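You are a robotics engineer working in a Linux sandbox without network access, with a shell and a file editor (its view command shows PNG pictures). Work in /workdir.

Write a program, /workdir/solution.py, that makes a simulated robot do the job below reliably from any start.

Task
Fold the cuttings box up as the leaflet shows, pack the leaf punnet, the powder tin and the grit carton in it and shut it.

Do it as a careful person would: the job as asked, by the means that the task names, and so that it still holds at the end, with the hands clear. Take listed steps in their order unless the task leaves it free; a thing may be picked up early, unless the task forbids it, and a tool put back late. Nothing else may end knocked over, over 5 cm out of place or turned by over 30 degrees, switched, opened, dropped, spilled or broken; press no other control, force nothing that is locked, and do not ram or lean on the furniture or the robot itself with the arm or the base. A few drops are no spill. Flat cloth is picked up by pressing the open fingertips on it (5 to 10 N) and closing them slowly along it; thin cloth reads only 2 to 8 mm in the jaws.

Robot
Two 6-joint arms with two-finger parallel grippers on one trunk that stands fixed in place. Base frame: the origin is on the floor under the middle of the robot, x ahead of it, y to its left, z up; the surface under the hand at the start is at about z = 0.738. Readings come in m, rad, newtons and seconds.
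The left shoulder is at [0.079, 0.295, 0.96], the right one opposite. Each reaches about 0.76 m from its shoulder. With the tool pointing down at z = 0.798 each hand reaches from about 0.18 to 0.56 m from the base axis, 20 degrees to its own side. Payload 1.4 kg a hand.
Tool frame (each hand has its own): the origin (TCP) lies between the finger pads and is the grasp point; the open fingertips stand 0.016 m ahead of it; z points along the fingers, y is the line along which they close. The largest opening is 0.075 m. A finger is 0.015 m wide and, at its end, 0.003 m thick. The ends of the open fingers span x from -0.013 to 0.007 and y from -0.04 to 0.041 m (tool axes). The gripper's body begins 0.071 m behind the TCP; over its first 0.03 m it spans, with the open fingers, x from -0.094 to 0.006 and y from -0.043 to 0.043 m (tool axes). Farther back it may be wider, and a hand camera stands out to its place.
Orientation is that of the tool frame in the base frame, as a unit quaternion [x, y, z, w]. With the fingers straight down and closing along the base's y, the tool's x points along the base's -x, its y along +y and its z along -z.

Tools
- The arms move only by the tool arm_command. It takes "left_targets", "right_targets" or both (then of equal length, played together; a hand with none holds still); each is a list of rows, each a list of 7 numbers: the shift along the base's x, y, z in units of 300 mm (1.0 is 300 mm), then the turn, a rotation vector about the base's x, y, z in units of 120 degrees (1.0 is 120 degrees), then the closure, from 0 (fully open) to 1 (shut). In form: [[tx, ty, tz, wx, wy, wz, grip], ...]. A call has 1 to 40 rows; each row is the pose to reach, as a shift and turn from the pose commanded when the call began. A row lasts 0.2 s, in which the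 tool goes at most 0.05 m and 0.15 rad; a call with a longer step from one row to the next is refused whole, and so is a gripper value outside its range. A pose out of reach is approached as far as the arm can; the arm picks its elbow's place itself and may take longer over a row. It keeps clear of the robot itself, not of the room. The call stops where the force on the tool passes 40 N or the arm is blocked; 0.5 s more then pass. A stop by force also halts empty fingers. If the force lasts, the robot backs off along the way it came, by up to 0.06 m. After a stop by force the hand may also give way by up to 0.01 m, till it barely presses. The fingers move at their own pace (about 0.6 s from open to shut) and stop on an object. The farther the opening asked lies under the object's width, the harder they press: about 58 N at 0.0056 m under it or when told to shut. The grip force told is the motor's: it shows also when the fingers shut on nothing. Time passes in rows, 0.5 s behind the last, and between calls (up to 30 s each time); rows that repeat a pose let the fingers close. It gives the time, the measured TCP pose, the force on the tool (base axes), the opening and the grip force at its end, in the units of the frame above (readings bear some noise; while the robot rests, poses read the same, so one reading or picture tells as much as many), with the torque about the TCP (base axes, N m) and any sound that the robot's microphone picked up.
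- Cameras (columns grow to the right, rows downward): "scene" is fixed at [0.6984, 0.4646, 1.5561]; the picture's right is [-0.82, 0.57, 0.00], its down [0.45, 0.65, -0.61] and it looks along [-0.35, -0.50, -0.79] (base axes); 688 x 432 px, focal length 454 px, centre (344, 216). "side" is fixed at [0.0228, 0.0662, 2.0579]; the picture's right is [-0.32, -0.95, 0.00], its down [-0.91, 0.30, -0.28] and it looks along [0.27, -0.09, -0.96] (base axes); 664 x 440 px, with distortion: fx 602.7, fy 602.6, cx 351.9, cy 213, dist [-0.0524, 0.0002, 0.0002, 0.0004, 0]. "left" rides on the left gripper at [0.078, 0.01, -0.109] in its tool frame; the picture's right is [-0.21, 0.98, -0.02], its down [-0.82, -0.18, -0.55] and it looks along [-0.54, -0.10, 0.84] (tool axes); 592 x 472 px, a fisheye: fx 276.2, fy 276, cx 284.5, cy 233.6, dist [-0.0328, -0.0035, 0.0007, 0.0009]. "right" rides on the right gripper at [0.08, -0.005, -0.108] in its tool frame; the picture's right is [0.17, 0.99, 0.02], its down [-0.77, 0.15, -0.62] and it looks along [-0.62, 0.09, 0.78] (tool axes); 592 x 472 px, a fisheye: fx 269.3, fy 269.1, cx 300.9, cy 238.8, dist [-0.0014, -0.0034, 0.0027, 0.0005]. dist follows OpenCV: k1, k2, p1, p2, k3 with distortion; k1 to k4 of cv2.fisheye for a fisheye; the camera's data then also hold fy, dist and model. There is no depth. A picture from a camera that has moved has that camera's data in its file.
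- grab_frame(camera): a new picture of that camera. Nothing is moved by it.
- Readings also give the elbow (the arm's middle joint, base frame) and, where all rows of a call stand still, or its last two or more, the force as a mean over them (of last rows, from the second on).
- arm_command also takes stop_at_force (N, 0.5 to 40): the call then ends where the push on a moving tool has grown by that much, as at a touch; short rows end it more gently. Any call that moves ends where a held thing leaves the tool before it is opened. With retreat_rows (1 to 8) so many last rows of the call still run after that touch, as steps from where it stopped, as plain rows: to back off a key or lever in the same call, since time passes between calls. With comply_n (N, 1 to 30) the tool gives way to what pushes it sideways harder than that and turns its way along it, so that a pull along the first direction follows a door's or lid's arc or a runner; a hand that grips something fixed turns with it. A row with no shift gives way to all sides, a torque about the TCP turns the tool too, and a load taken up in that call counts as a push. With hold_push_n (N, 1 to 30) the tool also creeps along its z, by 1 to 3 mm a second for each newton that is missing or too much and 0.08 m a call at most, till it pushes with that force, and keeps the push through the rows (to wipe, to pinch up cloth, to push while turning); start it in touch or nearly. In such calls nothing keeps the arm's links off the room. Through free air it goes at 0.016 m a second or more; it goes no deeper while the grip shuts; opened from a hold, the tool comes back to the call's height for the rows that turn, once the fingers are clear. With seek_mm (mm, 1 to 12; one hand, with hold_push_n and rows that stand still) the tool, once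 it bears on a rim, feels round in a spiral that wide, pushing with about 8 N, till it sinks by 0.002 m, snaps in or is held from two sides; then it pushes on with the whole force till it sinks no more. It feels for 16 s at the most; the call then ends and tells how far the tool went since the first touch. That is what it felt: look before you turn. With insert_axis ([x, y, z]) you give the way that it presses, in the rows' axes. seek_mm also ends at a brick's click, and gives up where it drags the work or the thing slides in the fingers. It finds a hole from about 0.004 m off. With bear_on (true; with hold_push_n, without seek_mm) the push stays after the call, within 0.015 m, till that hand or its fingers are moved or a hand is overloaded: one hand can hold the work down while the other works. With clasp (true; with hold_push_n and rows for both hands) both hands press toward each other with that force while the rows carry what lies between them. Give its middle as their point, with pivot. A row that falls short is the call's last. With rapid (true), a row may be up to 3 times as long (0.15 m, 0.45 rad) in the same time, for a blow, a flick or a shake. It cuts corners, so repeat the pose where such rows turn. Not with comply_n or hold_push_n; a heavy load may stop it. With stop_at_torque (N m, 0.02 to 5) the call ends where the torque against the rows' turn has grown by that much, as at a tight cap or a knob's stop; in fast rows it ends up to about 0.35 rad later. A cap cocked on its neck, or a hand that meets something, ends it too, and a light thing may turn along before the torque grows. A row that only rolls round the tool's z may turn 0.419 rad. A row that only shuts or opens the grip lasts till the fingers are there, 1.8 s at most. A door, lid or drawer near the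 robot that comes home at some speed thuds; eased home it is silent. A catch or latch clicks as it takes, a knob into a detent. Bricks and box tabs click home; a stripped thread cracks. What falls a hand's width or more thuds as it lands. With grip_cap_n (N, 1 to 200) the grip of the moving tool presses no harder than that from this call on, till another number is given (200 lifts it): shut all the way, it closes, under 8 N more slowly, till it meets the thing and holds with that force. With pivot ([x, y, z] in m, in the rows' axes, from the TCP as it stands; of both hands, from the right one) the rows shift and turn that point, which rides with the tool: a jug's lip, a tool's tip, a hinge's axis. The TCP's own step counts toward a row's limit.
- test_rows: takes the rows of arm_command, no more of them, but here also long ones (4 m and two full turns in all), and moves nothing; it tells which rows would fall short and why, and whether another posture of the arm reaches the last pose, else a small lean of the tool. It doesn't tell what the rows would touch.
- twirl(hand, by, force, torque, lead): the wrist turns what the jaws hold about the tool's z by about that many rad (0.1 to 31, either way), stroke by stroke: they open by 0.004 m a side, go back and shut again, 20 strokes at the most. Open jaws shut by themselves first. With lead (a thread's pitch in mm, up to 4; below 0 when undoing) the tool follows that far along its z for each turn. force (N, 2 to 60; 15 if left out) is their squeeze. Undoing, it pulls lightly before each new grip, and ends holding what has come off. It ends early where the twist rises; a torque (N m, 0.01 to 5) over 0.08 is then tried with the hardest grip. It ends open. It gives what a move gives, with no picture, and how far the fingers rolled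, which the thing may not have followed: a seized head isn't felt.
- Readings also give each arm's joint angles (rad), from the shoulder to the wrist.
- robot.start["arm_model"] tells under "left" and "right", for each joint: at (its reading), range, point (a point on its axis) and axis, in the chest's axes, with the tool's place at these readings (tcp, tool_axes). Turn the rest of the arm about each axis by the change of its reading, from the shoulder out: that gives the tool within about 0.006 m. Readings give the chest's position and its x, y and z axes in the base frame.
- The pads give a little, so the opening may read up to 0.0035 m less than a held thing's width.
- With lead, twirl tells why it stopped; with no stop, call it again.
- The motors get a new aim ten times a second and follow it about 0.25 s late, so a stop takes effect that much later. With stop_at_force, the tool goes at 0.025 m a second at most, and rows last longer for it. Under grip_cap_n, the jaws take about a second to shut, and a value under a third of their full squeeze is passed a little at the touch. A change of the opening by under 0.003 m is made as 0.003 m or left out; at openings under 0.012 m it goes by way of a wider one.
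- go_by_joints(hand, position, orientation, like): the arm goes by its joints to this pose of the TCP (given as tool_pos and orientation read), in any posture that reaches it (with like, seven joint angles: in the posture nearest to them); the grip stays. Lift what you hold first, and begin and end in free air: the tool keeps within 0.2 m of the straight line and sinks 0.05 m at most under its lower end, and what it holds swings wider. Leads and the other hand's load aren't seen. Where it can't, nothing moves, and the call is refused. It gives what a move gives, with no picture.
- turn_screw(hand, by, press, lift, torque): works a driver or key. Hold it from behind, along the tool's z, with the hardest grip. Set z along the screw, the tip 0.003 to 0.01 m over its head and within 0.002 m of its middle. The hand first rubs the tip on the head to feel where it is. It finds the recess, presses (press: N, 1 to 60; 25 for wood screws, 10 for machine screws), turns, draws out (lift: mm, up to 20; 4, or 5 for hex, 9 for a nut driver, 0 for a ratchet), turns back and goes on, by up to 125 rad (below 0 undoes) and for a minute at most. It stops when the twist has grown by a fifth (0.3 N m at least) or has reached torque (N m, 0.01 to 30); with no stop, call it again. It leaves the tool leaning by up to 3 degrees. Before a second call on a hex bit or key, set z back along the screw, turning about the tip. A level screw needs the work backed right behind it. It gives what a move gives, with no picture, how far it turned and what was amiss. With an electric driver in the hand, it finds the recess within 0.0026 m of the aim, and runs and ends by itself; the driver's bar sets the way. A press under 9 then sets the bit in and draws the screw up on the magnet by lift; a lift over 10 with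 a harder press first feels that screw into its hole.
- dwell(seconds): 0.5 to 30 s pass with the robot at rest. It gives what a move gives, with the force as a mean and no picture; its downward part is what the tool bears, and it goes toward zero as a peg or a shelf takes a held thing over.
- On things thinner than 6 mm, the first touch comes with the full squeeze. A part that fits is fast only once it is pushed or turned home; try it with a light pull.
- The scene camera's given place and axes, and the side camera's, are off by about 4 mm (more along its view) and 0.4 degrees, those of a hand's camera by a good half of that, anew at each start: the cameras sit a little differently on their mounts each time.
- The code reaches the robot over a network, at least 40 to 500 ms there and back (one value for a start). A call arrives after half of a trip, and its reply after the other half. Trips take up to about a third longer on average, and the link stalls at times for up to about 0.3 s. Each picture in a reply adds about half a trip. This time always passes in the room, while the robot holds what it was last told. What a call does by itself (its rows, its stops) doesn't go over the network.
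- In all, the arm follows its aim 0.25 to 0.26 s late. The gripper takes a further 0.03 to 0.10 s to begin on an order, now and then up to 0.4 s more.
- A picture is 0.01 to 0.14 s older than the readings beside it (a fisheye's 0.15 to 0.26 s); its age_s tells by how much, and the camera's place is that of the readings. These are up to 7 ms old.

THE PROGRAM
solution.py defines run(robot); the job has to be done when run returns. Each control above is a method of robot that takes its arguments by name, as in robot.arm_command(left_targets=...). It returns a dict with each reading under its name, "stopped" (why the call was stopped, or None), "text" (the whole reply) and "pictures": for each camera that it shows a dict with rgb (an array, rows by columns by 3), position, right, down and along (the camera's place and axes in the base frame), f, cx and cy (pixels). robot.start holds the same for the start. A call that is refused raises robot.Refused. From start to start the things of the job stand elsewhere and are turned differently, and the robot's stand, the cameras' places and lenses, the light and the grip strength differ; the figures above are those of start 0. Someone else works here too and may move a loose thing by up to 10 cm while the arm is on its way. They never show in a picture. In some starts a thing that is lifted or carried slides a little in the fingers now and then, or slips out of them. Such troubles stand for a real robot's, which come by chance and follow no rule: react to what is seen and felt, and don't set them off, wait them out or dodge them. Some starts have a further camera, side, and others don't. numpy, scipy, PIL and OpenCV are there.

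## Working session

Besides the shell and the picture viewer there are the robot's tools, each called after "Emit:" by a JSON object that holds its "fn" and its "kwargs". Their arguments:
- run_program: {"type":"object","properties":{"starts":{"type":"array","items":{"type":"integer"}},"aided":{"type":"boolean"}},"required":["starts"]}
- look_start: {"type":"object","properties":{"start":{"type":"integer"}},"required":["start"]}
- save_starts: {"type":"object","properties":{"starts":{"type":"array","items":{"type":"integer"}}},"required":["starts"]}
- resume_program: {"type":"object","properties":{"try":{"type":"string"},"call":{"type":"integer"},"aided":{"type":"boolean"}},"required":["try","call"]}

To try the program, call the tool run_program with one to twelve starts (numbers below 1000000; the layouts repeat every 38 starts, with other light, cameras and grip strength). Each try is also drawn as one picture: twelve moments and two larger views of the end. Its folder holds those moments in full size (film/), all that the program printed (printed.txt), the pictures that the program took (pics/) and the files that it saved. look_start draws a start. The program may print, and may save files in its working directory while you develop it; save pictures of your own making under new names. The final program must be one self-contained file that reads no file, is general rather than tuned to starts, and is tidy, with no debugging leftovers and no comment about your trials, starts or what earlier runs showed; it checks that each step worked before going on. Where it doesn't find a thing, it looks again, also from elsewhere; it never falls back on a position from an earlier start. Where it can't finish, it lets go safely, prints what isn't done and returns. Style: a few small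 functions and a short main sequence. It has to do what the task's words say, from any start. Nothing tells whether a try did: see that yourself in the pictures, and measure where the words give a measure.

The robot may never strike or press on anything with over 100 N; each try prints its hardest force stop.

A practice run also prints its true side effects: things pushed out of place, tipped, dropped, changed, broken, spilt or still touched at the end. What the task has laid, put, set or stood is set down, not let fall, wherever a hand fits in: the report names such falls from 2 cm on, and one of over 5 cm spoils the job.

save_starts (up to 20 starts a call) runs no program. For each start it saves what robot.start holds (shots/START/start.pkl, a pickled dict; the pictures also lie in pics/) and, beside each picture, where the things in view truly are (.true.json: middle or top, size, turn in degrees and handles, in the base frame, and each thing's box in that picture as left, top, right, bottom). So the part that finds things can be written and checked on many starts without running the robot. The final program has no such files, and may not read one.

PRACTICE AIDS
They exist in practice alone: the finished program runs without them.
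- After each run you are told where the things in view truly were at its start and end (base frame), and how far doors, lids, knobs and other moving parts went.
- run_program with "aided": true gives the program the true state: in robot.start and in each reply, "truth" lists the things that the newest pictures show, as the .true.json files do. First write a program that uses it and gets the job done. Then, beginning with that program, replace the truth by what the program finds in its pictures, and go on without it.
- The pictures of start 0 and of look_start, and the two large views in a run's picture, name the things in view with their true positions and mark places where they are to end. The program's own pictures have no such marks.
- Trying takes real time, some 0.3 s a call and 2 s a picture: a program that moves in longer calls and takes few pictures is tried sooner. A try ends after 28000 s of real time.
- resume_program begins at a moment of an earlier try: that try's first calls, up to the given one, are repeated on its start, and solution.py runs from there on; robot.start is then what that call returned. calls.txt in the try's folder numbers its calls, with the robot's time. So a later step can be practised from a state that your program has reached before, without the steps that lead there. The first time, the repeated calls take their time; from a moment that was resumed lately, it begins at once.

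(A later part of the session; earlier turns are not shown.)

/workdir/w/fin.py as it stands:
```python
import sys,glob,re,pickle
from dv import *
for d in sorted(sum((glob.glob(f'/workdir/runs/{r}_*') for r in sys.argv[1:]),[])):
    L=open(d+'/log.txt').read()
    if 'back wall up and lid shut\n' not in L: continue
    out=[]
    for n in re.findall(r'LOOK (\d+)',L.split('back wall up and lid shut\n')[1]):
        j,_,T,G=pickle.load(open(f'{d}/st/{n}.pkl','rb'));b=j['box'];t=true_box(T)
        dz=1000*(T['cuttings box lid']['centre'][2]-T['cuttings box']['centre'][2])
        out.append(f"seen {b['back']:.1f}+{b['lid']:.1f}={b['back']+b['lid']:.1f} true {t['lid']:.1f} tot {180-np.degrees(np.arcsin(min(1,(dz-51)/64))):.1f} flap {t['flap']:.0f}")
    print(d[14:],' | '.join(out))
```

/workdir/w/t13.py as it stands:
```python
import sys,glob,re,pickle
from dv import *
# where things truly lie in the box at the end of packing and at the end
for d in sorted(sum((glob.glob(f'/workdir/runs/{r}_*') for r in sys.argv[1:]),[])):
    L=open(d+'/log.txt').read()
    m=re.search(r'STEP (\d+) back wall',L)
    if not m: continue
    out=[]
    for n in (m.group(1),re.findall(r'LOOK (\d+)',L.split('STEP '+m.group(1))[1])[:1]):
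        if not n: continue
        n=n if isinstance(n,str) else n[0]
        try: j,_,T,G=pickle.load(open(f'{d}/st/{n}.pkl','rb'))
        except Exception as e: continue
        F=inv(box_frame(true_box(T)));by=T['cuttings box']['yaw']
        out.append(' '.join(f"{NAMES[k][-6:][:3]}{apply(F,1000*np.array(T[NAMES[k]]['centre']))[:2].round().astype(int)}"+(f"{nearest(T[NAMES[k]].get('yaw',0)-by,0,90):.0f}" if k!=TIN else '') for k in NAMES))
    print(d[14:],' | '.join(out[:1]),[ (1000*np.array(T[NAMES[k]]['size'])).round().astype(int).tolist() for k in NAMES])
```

Emit:
{"fn": "run_program", "kwargs": {"starts": [16,17,18,19,30,35], "aided": true}}

```text
start 16: the program ran to its end; ended at 873 s after 340 calls; force stops 0; side effects: none; picture: runs/073_start16/film.png
truly, at the start (base frame, m): cuttings box middle [0.516, 0.021, 0.742], turned 3.0 degrees; leaf punnet middle [0.304, 0.102, 0.751], turned -129.0 degrees; cuttings box inside top [0.516, 0.022, 0.744], turned 3.0 degrees; powder tin middle [0.34, 0.348, 0.752], turned 99.0 degrees; grit carton middle [0.554, -0.247, 0.751], turned -18.0 degrees; cuttings box left lid wing middle [0.411, 0.203, 0.742], turned to 0.0 degrees (shut 90.0, open 0.0); cuttings box left back ear middle [0.405, 0.11, 0.742], turned to 0.0 degrees (shut 90.0, open 0.0); cuttings box left front ear middle [0.414, -0.079, 0.742], turned to -0.0 degrees (shut 90.0, open 0.0); cuttings box left side middle [0.409, 0.015, 0.742], turned to -0.0 degrees (shut 90.0, open 0.0); cuttings box lid middle [0.507, 0.205, 0.742], turned to 0.0 degrees (shut 90.0, open 0.0); cuttings box back wall middle [0.512, 0.115, 0.742], turned to -0.0 degrees (shut 90.0, open 0.0); cuttings box lid flap middle [0.503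, 0.289, 0.742], turned to 0.0 degrees (shut 90.0, open 0.0); cuttings box front wall middle [0.521, -0.074, 0.742], turned to -0.0 degrees (shut 90.0, open 0.0); cuttings box wall top middle [0.522, -0.103, 0.742], turned to -0.0 degrees (shut 90.0, open 0.0); cuttings box inner wall middle [0.523, -0.131, 0.742], turned to -0.0 degrees (shut 90.0, open 0.0); cuttings box right lid wing middle [0.603, 0.212, 0.742], turned to 0.0 degrees (shut 90.0, open 0.0)
truly, at the end (base frame, m): cuttings box middle [0.378, -0.048, 0.742], turned -1.0 degrees; leaf punnet middle [0.412, -0.045, 0.754], turned 89.0 degrees; grit carton middle [0.345, -0.07, 0.754], turned -3.0 degrees; cuttings box wall top middle [0.377, -0.114, 0.794], turned to 86.8 degrees (shut 90.0, open 0.0); cuttings box front wall middle [0.377, -0.117, 0.768], turned to 89.4 degrees (shut 90.0, open 0.0); cuttings box inner wall middle [0.377, -0.11, 0.769], turned to 92.4 degrees (shut 90.0, open 0.0); cuttings box lid flap middle [0.377, -0.105, 0.768], turned to 85.6 degrees (shut 90.0, open 0.0); cuttings box left front ear middle [0.325, -0.113, 0.768], turned to 89.6 degrees (shut 90.0, open 0.0); cuttings box right front ear middle [0.429, -0.114, 0.768], turned to 89.6 degrees (shut 90.0, open 0.0); cuttings box lid middle [0.378, -0.041, 0.791], turned to 94.2 degrees (shut 90.0, open 0.0); cuttings box left side middle [0.296, -0.046, 0.768], turned to 89.6 degrees (shut 90.0, open 0.0); cuttings box right side middle [0.46, -0.049, 0.768], turned to 89.6 degrees (shut 90.0, open 0.0); cuttings box left lid wing middle [0.301, -0.042, 0.772], turned to 90.1 degrees (shut 90.0, open 0.0); cuttings box right lid wing middle [0.454, -0.044, 0.772], turned to 94.5 degrees (shut 90.0, open 0.0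); cuttings box back wall middle [0.379, 0.023, 0.768], turned to 87.6 degrees (shut 90.0, open 0.0); cuttings box left back ear middle [0.326, 0.019, 0.768], turned to 89.5 degrees (shut 90.0, open 0.0)
truly, parts that move: cuttings box left lid wing turns from 90 (shut) to 0 (open) degrees: 0 at the start, 0 to 172 on the way, 90.1 at the end; cuttings box left back ear turns from 90 (shut) to 0 (open) degrees: 0 at the start, -48.3 to 142.8 on the way, 89.5 at the end; cuttings box left front ear turns from 90 (shut) to 0 (open) degrees: -0 at the start, -48.3 to 142.8 on the way, 89.6 at the end; cuttings box left side turns from 90 (shut) to 0 (open) degrees: -0 at the start, -0 to 151.8 on the way, 89.6 at the end; cuttings box lid turns from 90 (shut) to 0 (open) degrees: 0 at the start, -0.9 to 94.2 on the way, 94.2 at the end; cuttings box back wall turns from 90 (shut) to 0 (open) degrees: -0 at the start, -2 to 90.5 on the way, 87.6 at the end; cuttings box lid flap turns from 90 (shut) to 0 (open) degrees: 0 at the start, 0 to 133.8 on the way, 85.6 at the end; cuttings box front wall turns from 90 (shut) to 0 (open) degrees: -0 at the start, -0.1 to 90.5 on the way, 89.4 at the end
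The box is folded, packed and shut.

start 17: the program ran to its end; ended at 1066 s after 382 calls; force stops 0; side effects: none; picture: runs/073_start17/film.png
truly, at the start (base frame, m): cuttings box middle [0.337, -0.099, 0.733], turned -164.0 degrees; leaf punnet middle [0.288, -0.455, 0.742], turned 151.0 degrees; cuttings box inside top [0.337, -0.1, 0.735], turned -164.0 degrees; powder tin middle [0.504, 0.053, 0.743], turned 82.0 degrees; grit carton middle [0.343, 0.187, 0.742], turned 107.0 degrees; cuttings box lid middle [0.386, -0.276, 0.733], turned to 0.0 degrees (shut 90.0, open 0.0); cuttings box inner wall middle [0.296, 0.048, 0.733], turned to -0.0 degrees (shut 90.0, open 0.0); cuttings box back wall middle [0.362, -0.19, 0.733], turned to -0.0 degrees (shut 90.0, open 0.0); cuttings box wall top middle [0.304, 0.02, 0.733], turned to -0.0 degrees (shut 90.0, open 0.0); cuttings box right lid wing middle [0.294, -0.305, 0.733], turned to 0.0 degrees (shut 90.0, open 0.0); cuttings box right back ear middle [0.259, -0.218, 0.733], turned to 0.0 degrees (shut 90.0, open 0.0); cuttings box front wall middle [0.311, -0.007, 0.733], turned to -0.0 degrees (shut 90.0, open 0.0); cuttings box left front ear middle [0.414, 0.022, 0.733], turned to -0.0 degrees (shut 90.0, open 0.0); cuttings box lid flap middle [0.409, -0.358, 0.733], turned to 0.0 degrees (shut 90.0, open 0.0); cuttings box left lid wing middle [0.48, -0.253, 0.733], turned to 0.0 degrees (shut 90.0, open 0.0); cuttings box left back ear middle [0.465, -0.161, 0.733], turned to 0.0 degrees (shut 90.0, open 0.0)
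truly, at the end (base frame, m): cuttings box middle [0.39, 0.05, 0.733], turned 178.0 degrees; leaf punnet middle [0.425, 0.044, 0.745], turned -92.0 degrees; cuttings box inside top [0.39, 0.049, 0.735], turned 178.0 degrees; powder tin middle [0.351, 0.077, 0.746], turned 21.0 degrees; grit carton middle [0.354, 0.025, 0.745], turned 179.0 degrees; cuttings box wall top middle [0.393, 0.116, 0.784], turned to 88.4 degrees (shut 90.0, open 0.0); cuttings box front wall middle [0.393, 0.12, 0.759], turned to 89.4 degrees (shut 90.0, open 0.0); cuttings box inner wall middle [0.393, 0.113, 0.759], turned to 90.8 degrees (shut 90.0, open 0.0); cuttings box lid flap middle [0.393, 0.108, 0.759], turned to 85.5 degrees (shut 90.0, open 0.0); cuttings box right front ear middle [0.341, 0.118, 0.759], turned to 89.6 degrees (shut 90.0, open 0.0); cuttings box left front ear middle [0.445, 0.114, 0.759], turned to 89.6 degrees (shut 90.0, open 0.0); cuttings box lid middle [0.39, 0.043, 0.782], turned to 94.3 degrees (shut 90.0, open 0.0); cuttings box right side middle [0.309, 0.054, 0.759], turned to 89.7 degrees (shut 90.0, open 0.0); cuttings box left side middle [0.472, 0.047, 0.759], turned to 89.7 degrees (shut 90.0, open 0.0); cuttings box left lid wing middle [0.465, 0.043, 0.763], turned to 95.2 degrees (shut 90.0, open 0.0); cuttings box back wall middle [0.388, -0.02, 0.759], turned to 87.7 degrees (shut 90.0, open 0.0)
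truly, parts that move: cuttings box lid turns from 90 (shut) to 0 (open) degrees: 0 at the start, -0.8 to 94.3 on the way, 94.3 at the end; cuttings box inner wall turns from 90 (shut) to 0 (open) degrees: -0 at the start, -0 to 109.6 on the way, 90.8 at the end; cuttings box back wall turns from 90 (shut) to 0 (open) degrees: -0 at the start, -1.8 to 90.5 on the way, 87.7 at the end; cuttings box wall top turns from 90 (shut) to 0 (open) degrees: -0 at the start, -0.2 to 97.7 on the way, 88.4 at the end; cuttings box right lid wing turns from 90 (shut) to 0 (open) degrees: 0 at the start, 0 to 172 on the way, 90.5 at the end; cuttings box right back ear turns from 90 (shut) to 0 (open) degrees: 0 at the start, -56.6 to 142.9 on the way, 89.5 at the end; cuttings box front wall turns from 90 (shut) to 0 (open) degrees: -0 at the start, -0.1 to 90.5 on the way, 89.4 at the end; cuttings box left front ear turns from 90 (shut) to 0 (open) degrees: -0 at the start, -70.6 to 143.1 on the way, 89.6 at the end
The box is folded, packed and shut.

start 18: the program ran to its end; ended at 897 s after 330 calls; force stops 0; side effects: none; picture: runs/073_start18/film.png
truly, at the start (base frame, m): cuttings box middle [0.481, 0.057, 0.747], turned -5.0 degrees; leaf punnet middle [0.347, 0.43, 0.756], turned 33.0 degrees; cuttings box inside top [0.482, 0.059, 0.749], turned -5.0 degrees; powder tin middle [0.271, 0.351, 0.756], turned 20.0 degrees; grit carton middle [0.366, -0.223, 0.756], turned -40.0 degrees; cuttings box left front ear middle [0.367, -0.028, 0.747], turned to -0.0 degrees (shut 90.0, open 0.0); cuttings box left side middle [0.375, 0.066, 0.747], turned to -0.0 degrees (shut 90.0, open 0.0); cuttings box left back ear middle [0.383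, 0.16, 0.747], turned to 0.0 degrees (shut 90.0, open 0.0); cuttings box left lid wing middle [0.401, 0.252, 0.747], turned to 0.0 degrees (shut 90.0, open 0.0); cuttings box front wall middle [0.474, -0.037, 0.747], turned to -0.0 degrees (shut 90.0, open 0.0); cuttings box wall top middle [0.471, -0.066, 0.747], turned to -0.0 degrees (shut 90.0, open 0.0); cuttings box inner wall middle [0.469, -0.094, 0.747], turned to -0.0 degrees (shut 90.0, open 0.0); cuttings box lid middle [0.497, 0.241, 0.747], turned to 0.0 degrees (shut 90.0, open 0.0); cuttings box back wall middle [0.489, 0.152, 0.747], turned to -0.0 degrees (shut 90.0, open 0.0); cuttings box lid flap middle [0.504, 0.325, 0.747], turned to 0.0 degrees (shut 90.0, open 0.0); cuttings box right front ear middle [0.58, -0.046, 0.747], turned to -0.0 degrees (shut 90.0, open 0.0)
truly, at the end (base frame, m): cuttings box middle [0.379, -0.049, 0.747], turned 0.0 degrees; leaf punnet middle [0.413, -0.048, 0.759], turned -92.0 degrees; cuttings box inside top [0.379, -0.047, 0.749], turned 0.0 degrees; powder tin middle [0.346, -0.021, 0.759], turned -81.0 degrees; grit carton middle [0.347, -0.07, 0.759], turned -2.0 degrees; cuttings box wall top middle [0.379, -0.115, 0.799], turned to 86.8 degrees (shut 90.0, open 0.0); cuttings box front wall middle [0.379, -0.119, 0.773], turned to 89.4 degrees (shut 90.0, open 0.0); cuttings box inner wall middle [0.379, -0.111, 0.774], turned to 92.4 degrees (shut 90.0, open 0.0); cuttings box lid flap middle [0.379, -0.107, 0.773], turned to 85.6 degrees (shut 90.0, open 0.0); cuttings box right front ear middle [0.432, -0.115, 0.773], turned to 89.6 degrees (shut 90.0, open 0.0); cuttings box left front ear middle [0.327, -0.115, 0.773], turned to 89.6 degrees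 (shut 90.0, open 0.0); cuttings box lid middle [0.38, -0.042, 0.796], turned to 94.2 degrees (shut 90.0, open 0.0); cuttings box right side middle [0.461, -0.049, 0.773], turned to 89.7 degrees (shut 90.0, open 0.0); cuttings box right lid wing middle [0.455, -0.045, 0.777], turned to 94.5 degrees (shut 90.0, open 0.0); cuttings box left side middle [0.298, -0.049, 0.773], turned to 89.7 degrees (shut 90.0, open 0.0); cuttings box left lid wing middle [0.303, -0.044, 0.777], turned to 90.1 degrees (shut 90.0, open 0.0)
truly, parts that move: cuttings box left front ear turns from 90 (shut) to 0 (open) degrees: -0 at the start, -57.6 to 142.7 on the way, 89.6 at the end; cuttings box left side turns from 90 (shut) to 0 (open) degrees: -0 at the start, -0 to 154.4 on the way, 89.7 at the end; cuttings box left back ear turns from 90 (shut) to 0 (open) degrees: 0 at the start, -57.6 to 143.2 on the way, 89.5 at the end; cuttings box left lid wing turns from 90 (shut) to 0 (open) degrees: 0 at the start, 0 to 172 on the way, 90.1 at the end; cuttings box front wall turns from 90 (shut) to 0 (open) degrees: -0 at the start, -0.1 to 90.5 on the way, 89.4 at the end; cuttings box wall top turns from 90 (shut) to 0 (open) degrees: -0 at the start, -0 to 97.5 on the way, 86.8 at the end; cuttings box inner wall turns from 90 (shut) to 0 (open) degrees: -0 at the start, -0 to 112.7 on the way, 92.4 at the end; cuttings box lid turns from 90 (shut) to 0 (open) degrees: 0 at the start, -1 to 94.2 on the way, 94.2 at the end
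The box is folded, packed and shut.

start 19: the program ran to its end; ended at 1090 s after 412 calls; force stops 0; side effects: none; picture: runs/073_start19/film.png
truly, at the start (base frame, m): cuttings box middle [0.524, -0.127, 0.743], turned 13.0 degrees; leaf punnet middle [0.335, 0.209, 0.753], turned 118.0 degrees; cuttings box inside top [0.523, -0.125, 0.745], turned 13.0 degrees; powder tin middle [0.44, -0.354, 0.753], turned -37.0 degrees; grit carton middle [0.527, 0.324, 0.752], turned 102.0 degrees; cuttings box lid flap middle [0.461, 0.135, 0.743], turned to 0.0 degrees (shut 90.0, open 0.0); cuttings box left lid wing middle [0.387, 0.033, 0.743], turned to 0.0 degrees (shut 90.0, open 0.0); cuttings box left side middle [0.42, -0.152, 0.743], turned to -0.0 degrees (shut 90.0, open 0.0); cuttings box left back ear middle [0.398, -0.06, 0.743], turned to 0.0 degrees (shut 90.0, open 0.0); cuttings box lid middle [0.481, 0.052, 0.743], turned to 0.0 degrees (shut 90.0, open 0.0); cuttings box left front ear middle [0.442, -0.244, 0.743], turned to -0.0 degrees (shut 90.0, open 0.0); cuttings box right lid wing middle [0.574, 0.077, 0.743], turned to 0.0 degrees (shut 90.0, open 0.0); cuttings box back wall middle [0.502, -0.035, 0.743], turned to -0.0 degrees (shut 90.0, open 0.0); cuttings box front wall middle [0.546, -0.219, 0.743], turned to -0.0 degrees (shut 90.0, open 0.0); cuttings box wall top middle [0.553, -0.247, 0.743], turned to -0.0 degrees (shut 90.0, open 0.0); cuttings box inner wall middle [0.559, -0.275, 0.743], turned to -0.0 degrees (shut 90.0, open 0.0)
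truly, at the end (base frame, m): cuttings box middle [0.381, -0.047, 0.743], turned 0.0 degrees; leaf punnet middle [0.412, -0.046, 0.756], turned 91.0 degrees; cuttings box inside top [0.381, -0.045, 0.745], turned 0.0 degrees; powder tin middle [0.348, -0.07, 0.756], turned 60.0 degrees; grit carton middle [0.349, -0.02, 0.755], turned -180.0 degrees; cuttings box wall top middle [0.381, -0.113, 0.795], turned to 87.9 degrees (shut 90.0, open 0.0); cuttings box front wall middle [0.381, -0.116, 0.769], turned to 89.4 degrees (shut 90.0, open 0.0); cuttings box inner wall middle [0.381, -0.109, 0.77], turned to 91.3 degrees (shut 90.0, open 0.0); cuttings box lid flap middle [0.381, -0.105, 0.77], turned to 85.6 degrees (shut 90.0, open 0.0); cuttings box left front ear middle [0.328, -0.113, 0.769], turned to 89.6 degrees (shut 90.0, open 0.0); cuttings box right front ear middle [0.433, -0.113, 0.769], turned to 89.6 degrees (shut 90.0, open 0.0); cuttings box lid middle [0.381, -0.04, 0.793], turned to 94.1 degrees (shut 90.0, open 0.0); cuttings box left side middle [0.299, -0.047, 0.769], turned to 89.7 degrees (shut 90.0, open 0.0); cuttings box right side middle [0.462, -0.047, 0.769], turned to 89.7 degrees (shut 90.0, open 0.0); cuttings box right lid wing middle [0.456, -0.042, 0.773], turned to 94.9 degrees (shut 90.0, open 0.0); cuttings box left lid wing middle [0.304, -0.042, 0.773], turned to 89.9 degrees (shut 90.0, open 0.0)
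truly, parts that move: cuttings box lid flap turns from 90 (shut) to 0 (open) degrees: 0 at the start, 0 to 133 on the way, 85.6 at the end; cuttings box left lid wing turns from 90 (shut) to 0 (open) degrees: 0 at the start, 0 to 172 on the way, 89.9 at the end; cuttings box left side turns from 90 (shut) to 0 (open) degrees: -0 at the start, -0 to 153.6 on the way, 89.7 at the end; cuttings box left back ear turns from 90 (shut) to 0 (open) degrees: 0 at the start, -54.6 to 143.2 on the way, 89.5 at the end; cuttings box lid turns from 90 (shut) to 0 (open) degrees: 0 at the start, -0.9 to 94.1 on the way, 94.1 at the end; cuttings box left front ear turns from 90 (shut) to 0 (open) degrees: -0 at the start, -54.7 to 142.9 on the way, 89.6 at the end; cuttings box right lid wing turns from 90 (shut) to 0 (open) degrees: 0 at the start, 0 to 172 on the way, 94.9 at the end; cuttings box back wall turns from 90 (shut) to 0 (open) degrees: -0 at the start, -2 to 90.5 on the way, 87.8 at the end
The box is folded, packed and shut.

start 30: the program ran to its end; ended at 908 s after 341 calls; force stops 0; side effects: none; picture: runs/073_start30/film.png
truly, at the start (base frame, m): cuttings box middle [0.472, -0.025, 0.736], turned 105.0 degrees; leaf punnet middle [0.271, -0.468, 0.745], turned -178.0 degrees; cuttings box inside top [0.47, -0.026, 0.738], turned 105.0 degrees; powder tin middle [0.406, 0.31, 0.745], turned 136.0 degrees; grit carton middle [0.316, 0.231, 0.745], turned 78.0 degrees; cuttings box right back ear middle [0.353, 0.054, 0.736], turned to 0.0 degrees (shut 90.0, open 0.0); cuttings box right side middle [0.444, 0.078, 0.736], turned to -0.0 degrees (shut 90.0, open 0.0); cuttings box right lid wing middle [0.266, 0.019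, 0.736], turned to 0.0 degrees (shut 90.0, open 0.0); cuttings box right front ear middle [0.536, 0.102, 0.736], turned to -0.0 degrees (shut 90.0, open 0.0); cuttings box left lid wing middle [0.315, -0.166, 0.736], turned to 0.0 degrees (shut 90.0, open 0.0); cuttings box lid middle [0.293, -0.073, 0.736], turned to 0.0 degrees (shut 90.0, open 0.0); cuttings box lid flap middle [0.211, -0.095, 0.736], turned to 0.0 degrees (shut 90.0, open 0.0); cuttings box left back ear middle [0.408, -0.153, 0.736], turned to 0.0 degrees (shut 90.0, open 0.0); cuttings box back wall middle [0.38, -0.05, 0.736], turned to -0.0 degrees (shut 90.0, open 0.0); cuttings box front wall middle [0.563, -0.001, 0.736], turned to -0.0 degrees (shut 90.0, open 0.0); cuttings box left side middle [0.499, -0.129, 0.736], turned to -0.0 degrees (shut 90.0, open 0.0)
truly, at the end (base frame, m): cuttings box middle [0.379, 0.052, 0.736], turned -179.0 degrees; leaf punnet middle [0.412, 0.052, 0.748], turned -88.0 degrees; cuttings box inside top [0.379, 0.05, 0.738], turned -179.0 degrees; powder tin middle [0.343, 0.079, 0.748], turned 46.0 degrees; grit carton middle [0.347, 0.027, 0.748], turned -179.0 degrees; cuttings box wall top middle [0.378, 0.118, 0.787], turned to 87.8 degrees (shut 90.0, open 0.0); cuttings box front wall middle [0.378, 0.121, 0.762], turned to 89.4 degrees (shut 90.0, open 0.0); cuttings box inner wall middle [0.378, 0.114, 0.762], turned to 91.4 degrees (shut 90.0, open 0.0); cuttings box lid flap middle [0.378, 0.11, 0.762], turned to 85.4 degrees (shut 90.0, open 0.0); cuttings box left front ear middle [0.43, 0.118, 0.762], turned to 89.6 degrees (shut 90.0, open 0.0); cuttings box lid middle [0.379, 0.045, 0.785], turned to 94.3 degrees (shut 90.0, open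 0.0); cuttings box right side middle [0.297, 0.051, 0.762], turned to 89.7 degrees (shut 90.0, open 0.0); cuttings box left side middle [0.461, 0.053, 0.762], turned to 89.7 degrees (shut 90.0, open 0.0); cuttings box left lid wing middle [0.455, 0.048, 0.766], turned to 94.5 degrees (shut 90.0, open 0.0); cuttings box right lid wing middle [0.302, 0.046, 0.766], turned to 89.7 degrees (shut 90.0, open 0.0); cuttings box back wall middle [0.38, -0.018, 0.762], turned to 87.7 degrees (shut 90.0, open 0.0)
truly, parts that move: cuttings box right back ear turns from 90 (shut) to 0 (open) degrees: 0 at the start, -52.7 to 143 on the way, 89.5 at the end; cuttings box right side turns from 90 (shut) to 0 (open) degrees: -0 at the start, -0 to 153.1 on the way, 89.7 at the end; cuttings box right lid wing turns from 90 (shut) to 0 (open) degrees: 0 at the start, 0 to 172 on the way, 89.7 at the end; cuttings box right front ear turns from 90 (shut) to 0 (open) degrees: -0 at the start, -52.8 to 142.9 on the way, 89.6 at the end; cuttings box left lid wing turns from 90 (shut) to 0 (open) degrees: 0 at the start, 0 to 172 on the way, 94.5 at the end; cuttings box lid turns from 90 (shut) to 0 (open) degrees: 0 at the start, -1 to 94.3 on the way, 94.3 at the end; cuttings box lid flap turns from 90 (shut) to 0 (open) degrees: 0 at the start, 0 to 135.4 on the way, 85.4 at the end; cuttings box left back ear turns from 90 (shut) to 0 (open) degrees: 0 at the start, -70.7 to 143.4 on the way, 89.5 at the end
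The box is folded, packed and shut.

start 35: the program ran to its end; ended at 1000 s after 358 calls; force stops 0; side effects: none; picture: runs/073_start35/film.png
truly, at the start (base frame, m): cuttings box middle [0.521, -0.132, 0.74], turned 30.0 degrees; leaf punnet middle [0.52, -0.411, 0.749], turned -152.0 degrees; cuttings box inside top [0.52, -0.13, 0.741], turned 30.0 degrees; powder tin middle [0.295, 0.063, 0.749], turned -131.0 degrees; grit carton middle [0.36, 0.26, 0.748], turned 63.0 degrees; cuttings box left side middle [0.428, -0.186, 0.74], turned to -0.0 degrees (shut 90.0, open 0.0); cuttings box left front ear middle [0.476, -0.268, 0.74], turned to -0.0 degrees (shut 90.0, open 0.0); cuttings box left lid wing middle [0.343, -0.018, 0.74], turned to 0.0 degrees (shut 90.0, open 0.0); cuttings box lid flap middle [0.386, 0.101, 0.74], turned to 0.0 degrees (shut 90.0, open 0.0); cuttings box left back ear middle [0.381, -0.104, 0.74], turned to 0.0 degrees (shut 90.0, open 0.0); cuttings box lid middle [0.428, 0.027, 0.74], turned to 0.0 degrees (shut 90.0, open 0.0); cuttings box front wall middle [0.568, -0.214, 0.74], turned to -0.0 degrees (shut 90.0, open 0.0); cuttings box wall top middle [0.583, -0.239, 0.74], turned to -0.0 degrees (shut 90.0, open 0.0); cuttings box inner wall middle [0.597, -0.264, 0.74], turned to -0.0 degrees (shut 90.0, open 0.0); cuttings box back wall middle [0.473, -0.05, 0.74], turned to -0.0 degrees (shut 90.0, open 0.0); cuttings box right lid wing middle [0.51, 0.078, 0.74], turned to 0.0 degrees (shut 90.0, open 0.0)
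truly, at the end (base frame, m): cuttings box middle [0.376, -0.048, 0.74], turned -2.0 degrees; cuttings box inside top [0.376, -0.046, 0.741], turned -2.0 degrees; powder tin middle [0.341, -0.021, 0.752], turned -176.0 degrees; grit carton middle [0.341, -0.07, 0.751], turned -2.0 degrees; cuttings box wall top middle [0.374, -0.114, 0.791], turned to 86.4 degrees (shut 90.0, open 0.0); cuttings box front wall middle [0.374, -0.117, 0.765], turned to 89.4 degrees (shut 90.0, open 0.0); cuttings box inner wall middle [0.374, -0.11, 0.766], turned to 92.8 degrees (shut 90.0, open 0.0); cuttings box right front ear middle [0.426, -0.115, 0.765], turned to 89.6 degrees (shut 90.0, open 0.0); cuttings box left front ear middle [0.321, -0.112, 0.765], turned to 89.6 degrees (shut 90.0, open 0.0); cuttings box lid middle [0.376, -0.041, 0.788], turned to 95.0 degrees (shut 90.0, open 0.0); cuttings box right side middle [0.457, -0.05, 0.765], turned to 89.7 degrees (shut 90.0, open 0.0); cuttings box left side middle [0.294, -0.045, 0.765], turned to 89.7 degrees (shut 90.0, open 0.0); cuttings box right lid wing middle [0.451, -0.045, 0.768], turned to 95.0 degrees (shut 90.0, open 0.0); cuttings box left lid wing middle [0.299, -0.041, 0.768], turned to 89.9 degrees (shut 90.0, open 0.0); cuttings box back wall middle [0.377, 0.022, 0.765], turned to 87.7 degrees (shut 90.0, open 0.0); cuttings box left back ear middle [0.324, 0.02, 0.765], turned to 89.5 degrees (shut 90.0, open 0.0)
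truly, parts that move: cuttings box left side turns from 90 (shut) to 0 (open) degrees: -0 at the start, -0 to 151.7 on the way, 89.7 at the end; cuttings box left front ear turns from 90 (shut) to 0 (open) degrees: -0 at the start, -47.8 to 142.7 on the way, 89.6 at the end; cuttings box left lid wing turns from 90 (shut) to 0 (open) degrees: 0 at the start, 0 to 172 on the way, 89.9 at the end; cuttings box lid flap turns from 90 (shut) to 0 (open) degrees: 0 at the start, 0 to 134.4 on the way, 84.7 at the end; cuttings box left back ear turns from 90 (shut) to 0 (open) degrees: 0 at the start, -47.8 to 143 on the way, 89.5 at the end; cuttings box lid turns from 90 (shut) to 0 (open) degrees: 0 at the start, -1 to 95 on the way, 95 at the end; cuttings box front wall turns from 90 (shut) to 0 (open) degrees: -0 at the start, -0.1 to 90.5 on the way, 89.4 at the end; cuttings box wall top turns from 90 (shut) to 0 (open) degrees: -0 at the start, -0 to 97.7 on the way, 86.4 at the end
The box is folded, packed and shut.
```

```bash
cd /workdir; ./sm 073; cd w; python3 t13.py 073; python3 fin.py 073; grep -c set_right ../runs/073_*/log.txt
```

```text
start16 layin@0:sppppddL sides@106:L ears@138:LL front@174:L wings@210:L packi@250:ppppppL back@304:L END The box is folded, packed and shut.
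start17 layin@0:sppppppdL sides@108:L ears@139:LL front@175:LL wings@232:LL packi@287:ppppppL back@346:L END The box is folded, packed and shut.
start18 layin@0:sppppdL sides@96:L ears@127:LL front@163:L wings@200:L packi@240:ppppppL back@294:L END The box is folded, packed and shut.
start19 layin@0:sppppddddL sides@128:L ears@159:LL front@195:LL wings@253:L packi@293:pppp[318 put_in:1083  stopped in row 1 (left hand): the held thing left the tool; the commanded pose is now the]sppppL back@376:L END The box is folded, packed and shut.
start30 layin@0:sppppddL sides@107:L ears@138:LL front@174:L wings@211:L packi@251:ppppppL back@305:L END The box is folded, packed and shut.
start35 layin@0:sppppppddL sides@119:L ears@150:LL front@186:L wings@223:L packi@263:ppppppL back@322:L END The box is folded, packed and shut.
073_start16 pun[-34   7]0 car[ 30 -19]0 er [34 30] [[76, 54, 20], [66, 42, 20], [45, 45, 23]]
073_start17 pun[-35  10]-1 car[34 28]1 er [ 38 -22] [[73, 52, 21], [64, 41, 21], [49, 49, 22]]
073_start18 pun[-34   2]-1 car[ 31 -20]0 er [32 30] [[66, 47, 21], [65, 42, 21], [43, 43, 20]]
073_start19 pun[-32  -1]0 car[32 26]0 er [ 32 -23] [[72, 51, 21], [64, 41, 20], [45, 45, 21]]
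073_start30 pun[-34   3]0 car[31 25]0 er [ 34 -23] [[75, 53, 21], [67, 43, 21], [44, 44, 21]]
073_start35 pun[-34   9]2 car[ 32 -20]0 er [33 28] [[69, 49, 21], [69, 45, 19], [46, 46, 21]]
073_start16 seen 87.6+90.2=177.8 true 94.2 tot 181.8 flap 86
073_start17 seen 87.3+90.7=178.0 true 94.3 tot 181.8 flap 86
073_start18 seen 87.1+96.1=183.2 true 94.2 tot 181.8 flap 86
073_start19 seen 87.8+90.1=177.8 true 94.1 tot 180.9 flap 86
073_start30 seen 87.4+90.6=178.0 true 94.3 tot 181.8 flap 85
073_start35 seen 87.5+90.3=177.8 true 95.0 tot 182.7 flap 85
../runs/073_start16/log.txt:0
../runs/073_start17/log.txt:0
../runs/073_start18/log.txt:0
../runs/073_start19/log.txt:0
../runs/073_start30/log.txt:0
../runs/073_start35/log.txt:0
```

View /workdir/runs/073_start35/film.png

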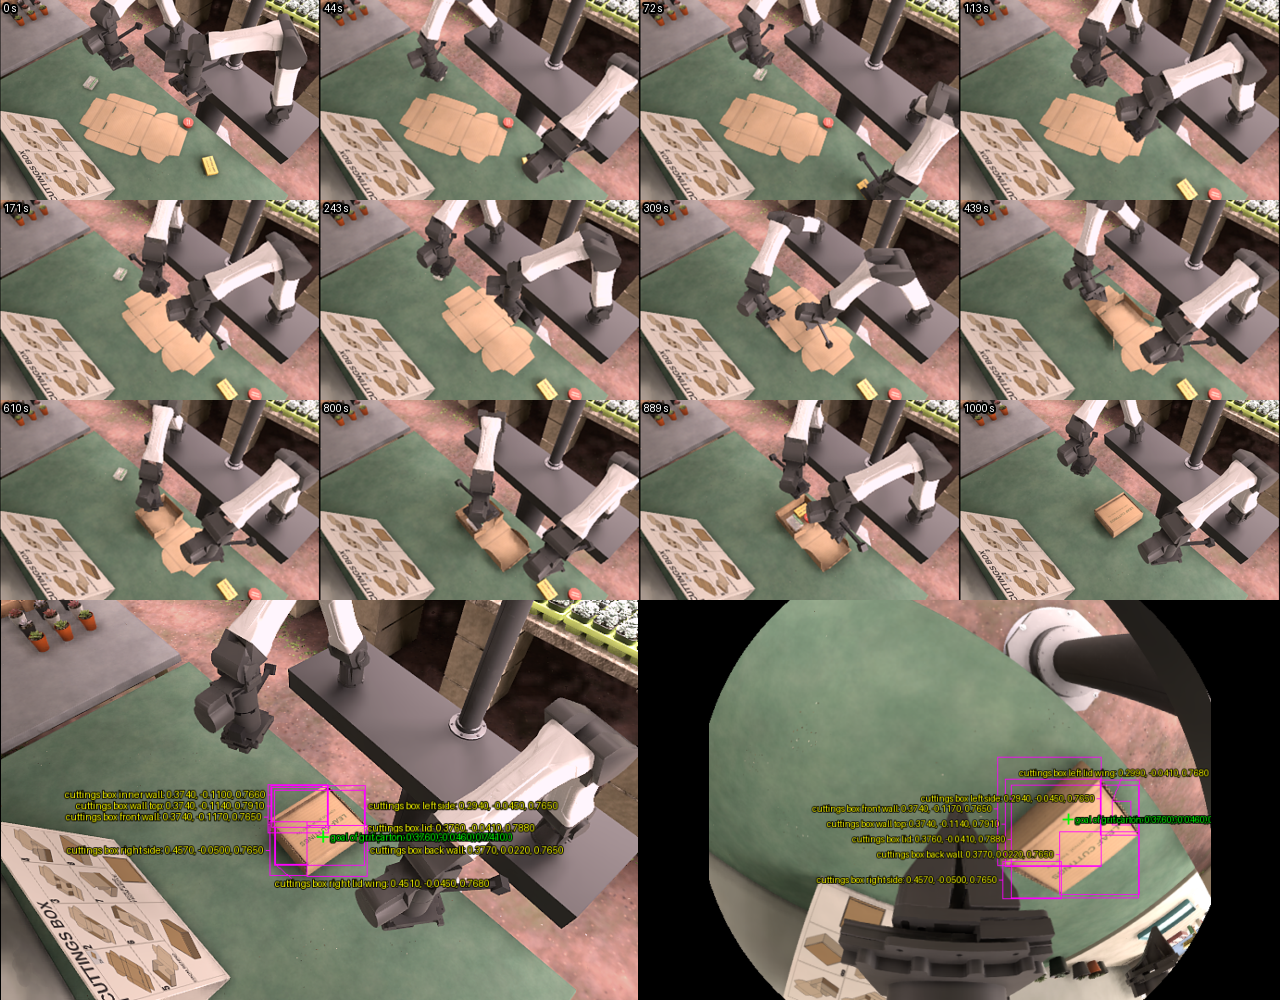

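```bash
cd /workdir; ./lq 073_start17 175 232; echo; ./lq 073_start19 195 222
```

```text
LOOK 175 err: 
STEP 175 front wall up and locked
176 nip F[0 -153 11] w60.4
177 nip F[0 -149 2] off[1 0 -2] w52 | x=380 y=49
178 nip F[0 -148 10] off[0 2 -2] w52 | y=48 top=7 inner=12
179 nip F[0 -147 15] off[0 3 -3] w51 | top=10 inner=20
180 nip F[0 -145 18] off[-1 7 -5] w47 | x=382 y=43 yaw=179 top=4 inner=32
181 nip F[0 -153 73] off[0 -1 -2] w60 | x=381 y=42 yaw=178 top=-0 inner=14
182 hold_down K[0 40 15] off[1 1 -2] w0.0
183 hold_down K[0 40 3] off[5 6 -5] w0 | x=382 y=43
184 lift_front F[0 -173 24] off[4 0 0] w41.6
185 lift_front F[0 -148 31] off[3 4 3] w41 | front=6 top=3 inner=17
186 lift_front F[0 -44 85] off[-2 2 3] w41 | front=90 top=6 inner=19
187 lift_front F[0 -27 57] off[-3 0 -5] w41 | front=88 top=94 inner=28
188 lift_front F[0 -28 41] off[-3 -4 3] w40 | top=98 inner=44
189 lift_front F[0 -32 126] w41 | front=50 top=56 inner=22
190 lock_front F[0 -148 50] off[-1 2 0] w50.4
191 lock_front F[0 -59 56] off[3 1 -1] w50 | front=83
192 lock_front F[0 -55 47] off[3 3 -3] w38 | front=86 top=75 inner=26
193 lock_front F[0 -54 40] off[2 4 -3] w34 | front=90 top=89 inner=30
194 lock_front F[0 -55 31] off[1 3 -3] w34 | front=88 top=97 inner=40
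195 lock_front F[0 -61 21] off[-1 4 -2] w39 | inner=54
196 lock_front F[0 -65 18] off[-2 4 1] w30 | front=90 top=91 inner=69
197 lock_front F[0 -69 17] off[-1 3 4] w12 | top=72 inner=108
198 lock_front F[0 -66 17] off[-2 1 3] w8 | top=70 inner=110
199 lock_front F[0 -66 17] off[-2 0 0] w9 | top=78 inner=102
200 lock_front F[0 -66 17] off[-2 0 -6] w9 | top=80 inner=100 !! heard: click, click
201 lock_front F[0 -66 17] off[-1 1 -4] w9.0
202 lock_front F[0 -66 80] off[-1 -2 0] w28 | front=90 inner=99
203 act K[0 40 80] off[0 -3 2] w0 | y=44
204 act K[0 310 130] w0.0
205 hold_down F[0 -64 67] w0.0
206 hold_down F[0 -64 55] off[1 2 -4] w0 | top=89 inner=91
LOOK 212 err: front=68(89) top=82(89) inner=77(90)
213 hold_down K[0 40 15] off[3 0 -1] w0.0
214 hold_down K[0 40 3] off[6 8 -5] w0 | x=383
215 lock_front F[0 -148 50] off[1 -2 -1] w50.2
216 lock_front F[0 -59 56] off[2 2 1] w50 | y=45
217 lock_front F[0 -55 47] off[3 1 -6] w39.2
218 lock_front F[0 -54 40] off[3 2 -11] w36.4
219 lock_front F[0 -55 31] off[1 1 -12] w36.4
220 lock_front F[0 -61 21] off[2 -1 -10] w39.4
221 lock_front F[0 -66 17] off[1 -2 -3] w8 | y=44 top=86 inner=95
222 lock_front F[0 -66 80] off[0 -2 0] w27.6
223 act K[0 40 80] off[-1 2 0] w0 | y=45
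224 act K[0 310 130] off[1 -2 -1] w0.0
225 hold_down F[0 -64 67] off[1 -1 -2] w0.0
226 hold_down F[0 -64 55] off[1 1 -4] w0 | top=89 inner=90
LOOK 232 err: top=94(89) inner=94(90)
STEP 232 wings and flap up

LOOK 195 err:
STEP 195 front wall up and locked
196 nip F[0 -153 11] off[1 0 -2] w60.4
197 nip F[0 -149 2] off[2 0 -2] w52 | y=-45
198 nip F[0 -148 10] off[2 2 -3] w51 | top=7 inner=13
199 nip F[0 -147 15] off[2 4 -4] w51 | top=9 inner=21
200 nip F[0 -145 18] off[0 11 -5] w50 | x=377 y=-37 top=5 inner=31
201 nip F[0 -153 73] w60 | y=-38 top=0 inner=13
202 hold_down K[0 40 15] off[1 2 -3] w0.0
203 hold_down K[0 40 3] off[5 6 -3] w0.0
204 lift_front F[0 -173 24] off[3 1 0] w42.4
205 lift_front F[0 -148 31] off[1 4 3] w42 | front=6 top=3 inner=16
206 lift_front F[0 -44 85] off[-1 4 3] w42 | front=90 top=6 inner=19
207 lift_front F[0 -27 57] off[-2 1 -1] w42 | front=84 top=81 inner=28
208 lift_front F[0 -28 41] off[-2 -1 8] w41 | top=87 inner=33
209 lift_front F[0 -32 125] w42 | front=50 top=50 inner=16
210 lock_front F[0 -148 50] off[1 0 -2] w50.4
211 lock_front F[0 -59 56] off[2 2 0] w50 | front=80
212 lock_front F[0 -55 47] off[1 4 0] w39 | front=85 top=72 inner=20
213 lock_front F[0 -54 40] off[1 7 -4] w35 | front=90 top=90 inner=24
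214 lock_front F[0 -55 31] off[0 8 -1] w35 | top=98 inner=32
215 lock_front F[0 -61 21] off[0 8 -2] w38 | inner=49
216 lock_front F[0 -65 18] off[-1 7 2] w29 | top=96 inner=61
217 lock_front F[0 -69 17] off[0 6 4] w12 | top=69 inner=111
218 lock_front F[0 -66 17] off[-1 4 3] w8 | top=64 inner=116
219 lock_front F[0 -66 17] off[-1 3 2] w8.4
220 lock_front F[0 -66 17] off[-1 2 2] w8.4
221 lock_front F[0 -66 17] off[-1 4 3] w8.4
222 lock_front F[0 -66 80] off[1 3 1] w27 | front=52 top=53 inner=66
```

```bash
cd /workdir; ./lq 073_start17 232 270
```

```text
LOOK 232 err: top=94(89) inner=94(90)
STEP 232 wings and flap up
233 nip K[100 200 12] off[2 1 -2] w54.8
234 nip K[96 200 2] off[1 1 -2] w43.6
235 nip K[96 200 9] off[-1 0 -2] w42 | wing+=18
236 nip K[95 200 12] off[-2 0 -3] w42 | wing+=27
237 nip K[100 200 73] off[-1 -2 0] w54 | wing+=10
238 nip K[-100 200 12] off[2 2 -2] w54.4
239 nip K[-96 200 2] off[5 2 -4] w45 | x=385 yaw=179
240 nip K[-96 200 9] off[7 4 -5] w45 | wing-=19
241 nip K[-95 200 12] off[8 5 -7] w43 | wing-=27
242 nip K[-100 200 73] w54 | x=384 wing-=10
243 nip K[0 271 12] off[2 0 -1] w54.6
244 nip K[0 267 2] off[2 0 -2] w46 | y=43 yaw=178
245 nip K[0 267 9] off[2 -2 -2] w45 | flap=19
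246 nip K[0 266 12] off[2 -3 -3] w44 | flap=28
247 nip K[0 272 73] off[2 2 0] w54 | flap=10
248 act K[0 300 100] w54.8
249 hold_down F[0 130 15] off[2 0 -1] w0.0
250 hold_down F[0 130 3] off[4 -6 -5] w0.0
251 swing K[-106 203 17] off[2 3 0] w48.8
252 swing K[-58 203 39] off[-4 1 1] w49 | wing-=77
253 swing K[-22 203 15] off[10 4 -2] w48 | wing-=172
254 swing K[-67 203 65] off[0 1 2] w48 | wing-=96
255 swing K[-67 203 80] off[0 0 2] w48.8
256 swing K[106 203 17] w48.8
257 swing K[59 203 40] off[10 -1 -1] w49 | wing+=63
258 swing K[23 203 16] off[-6 2 -3] w48 | wing+=172
259 swing K[68 203 66] w48 | wing+=94
260 swing K[68 203 80] w48.8
261 act K[0 310 100] w48.8
262 swing K[0 276 17] off[3 1 -1] w48.8
263 swing K[0 235 38] off[2 2 2] w49 | flap=72
264 swing K[0 207 34] off[1 -6 -2] w49 | flap=136
265 swing K[0 253 61] off[-2 0 1] w48 | flap=75
266 swing K[0 253 80] off[-2 0 0] w48.8
```

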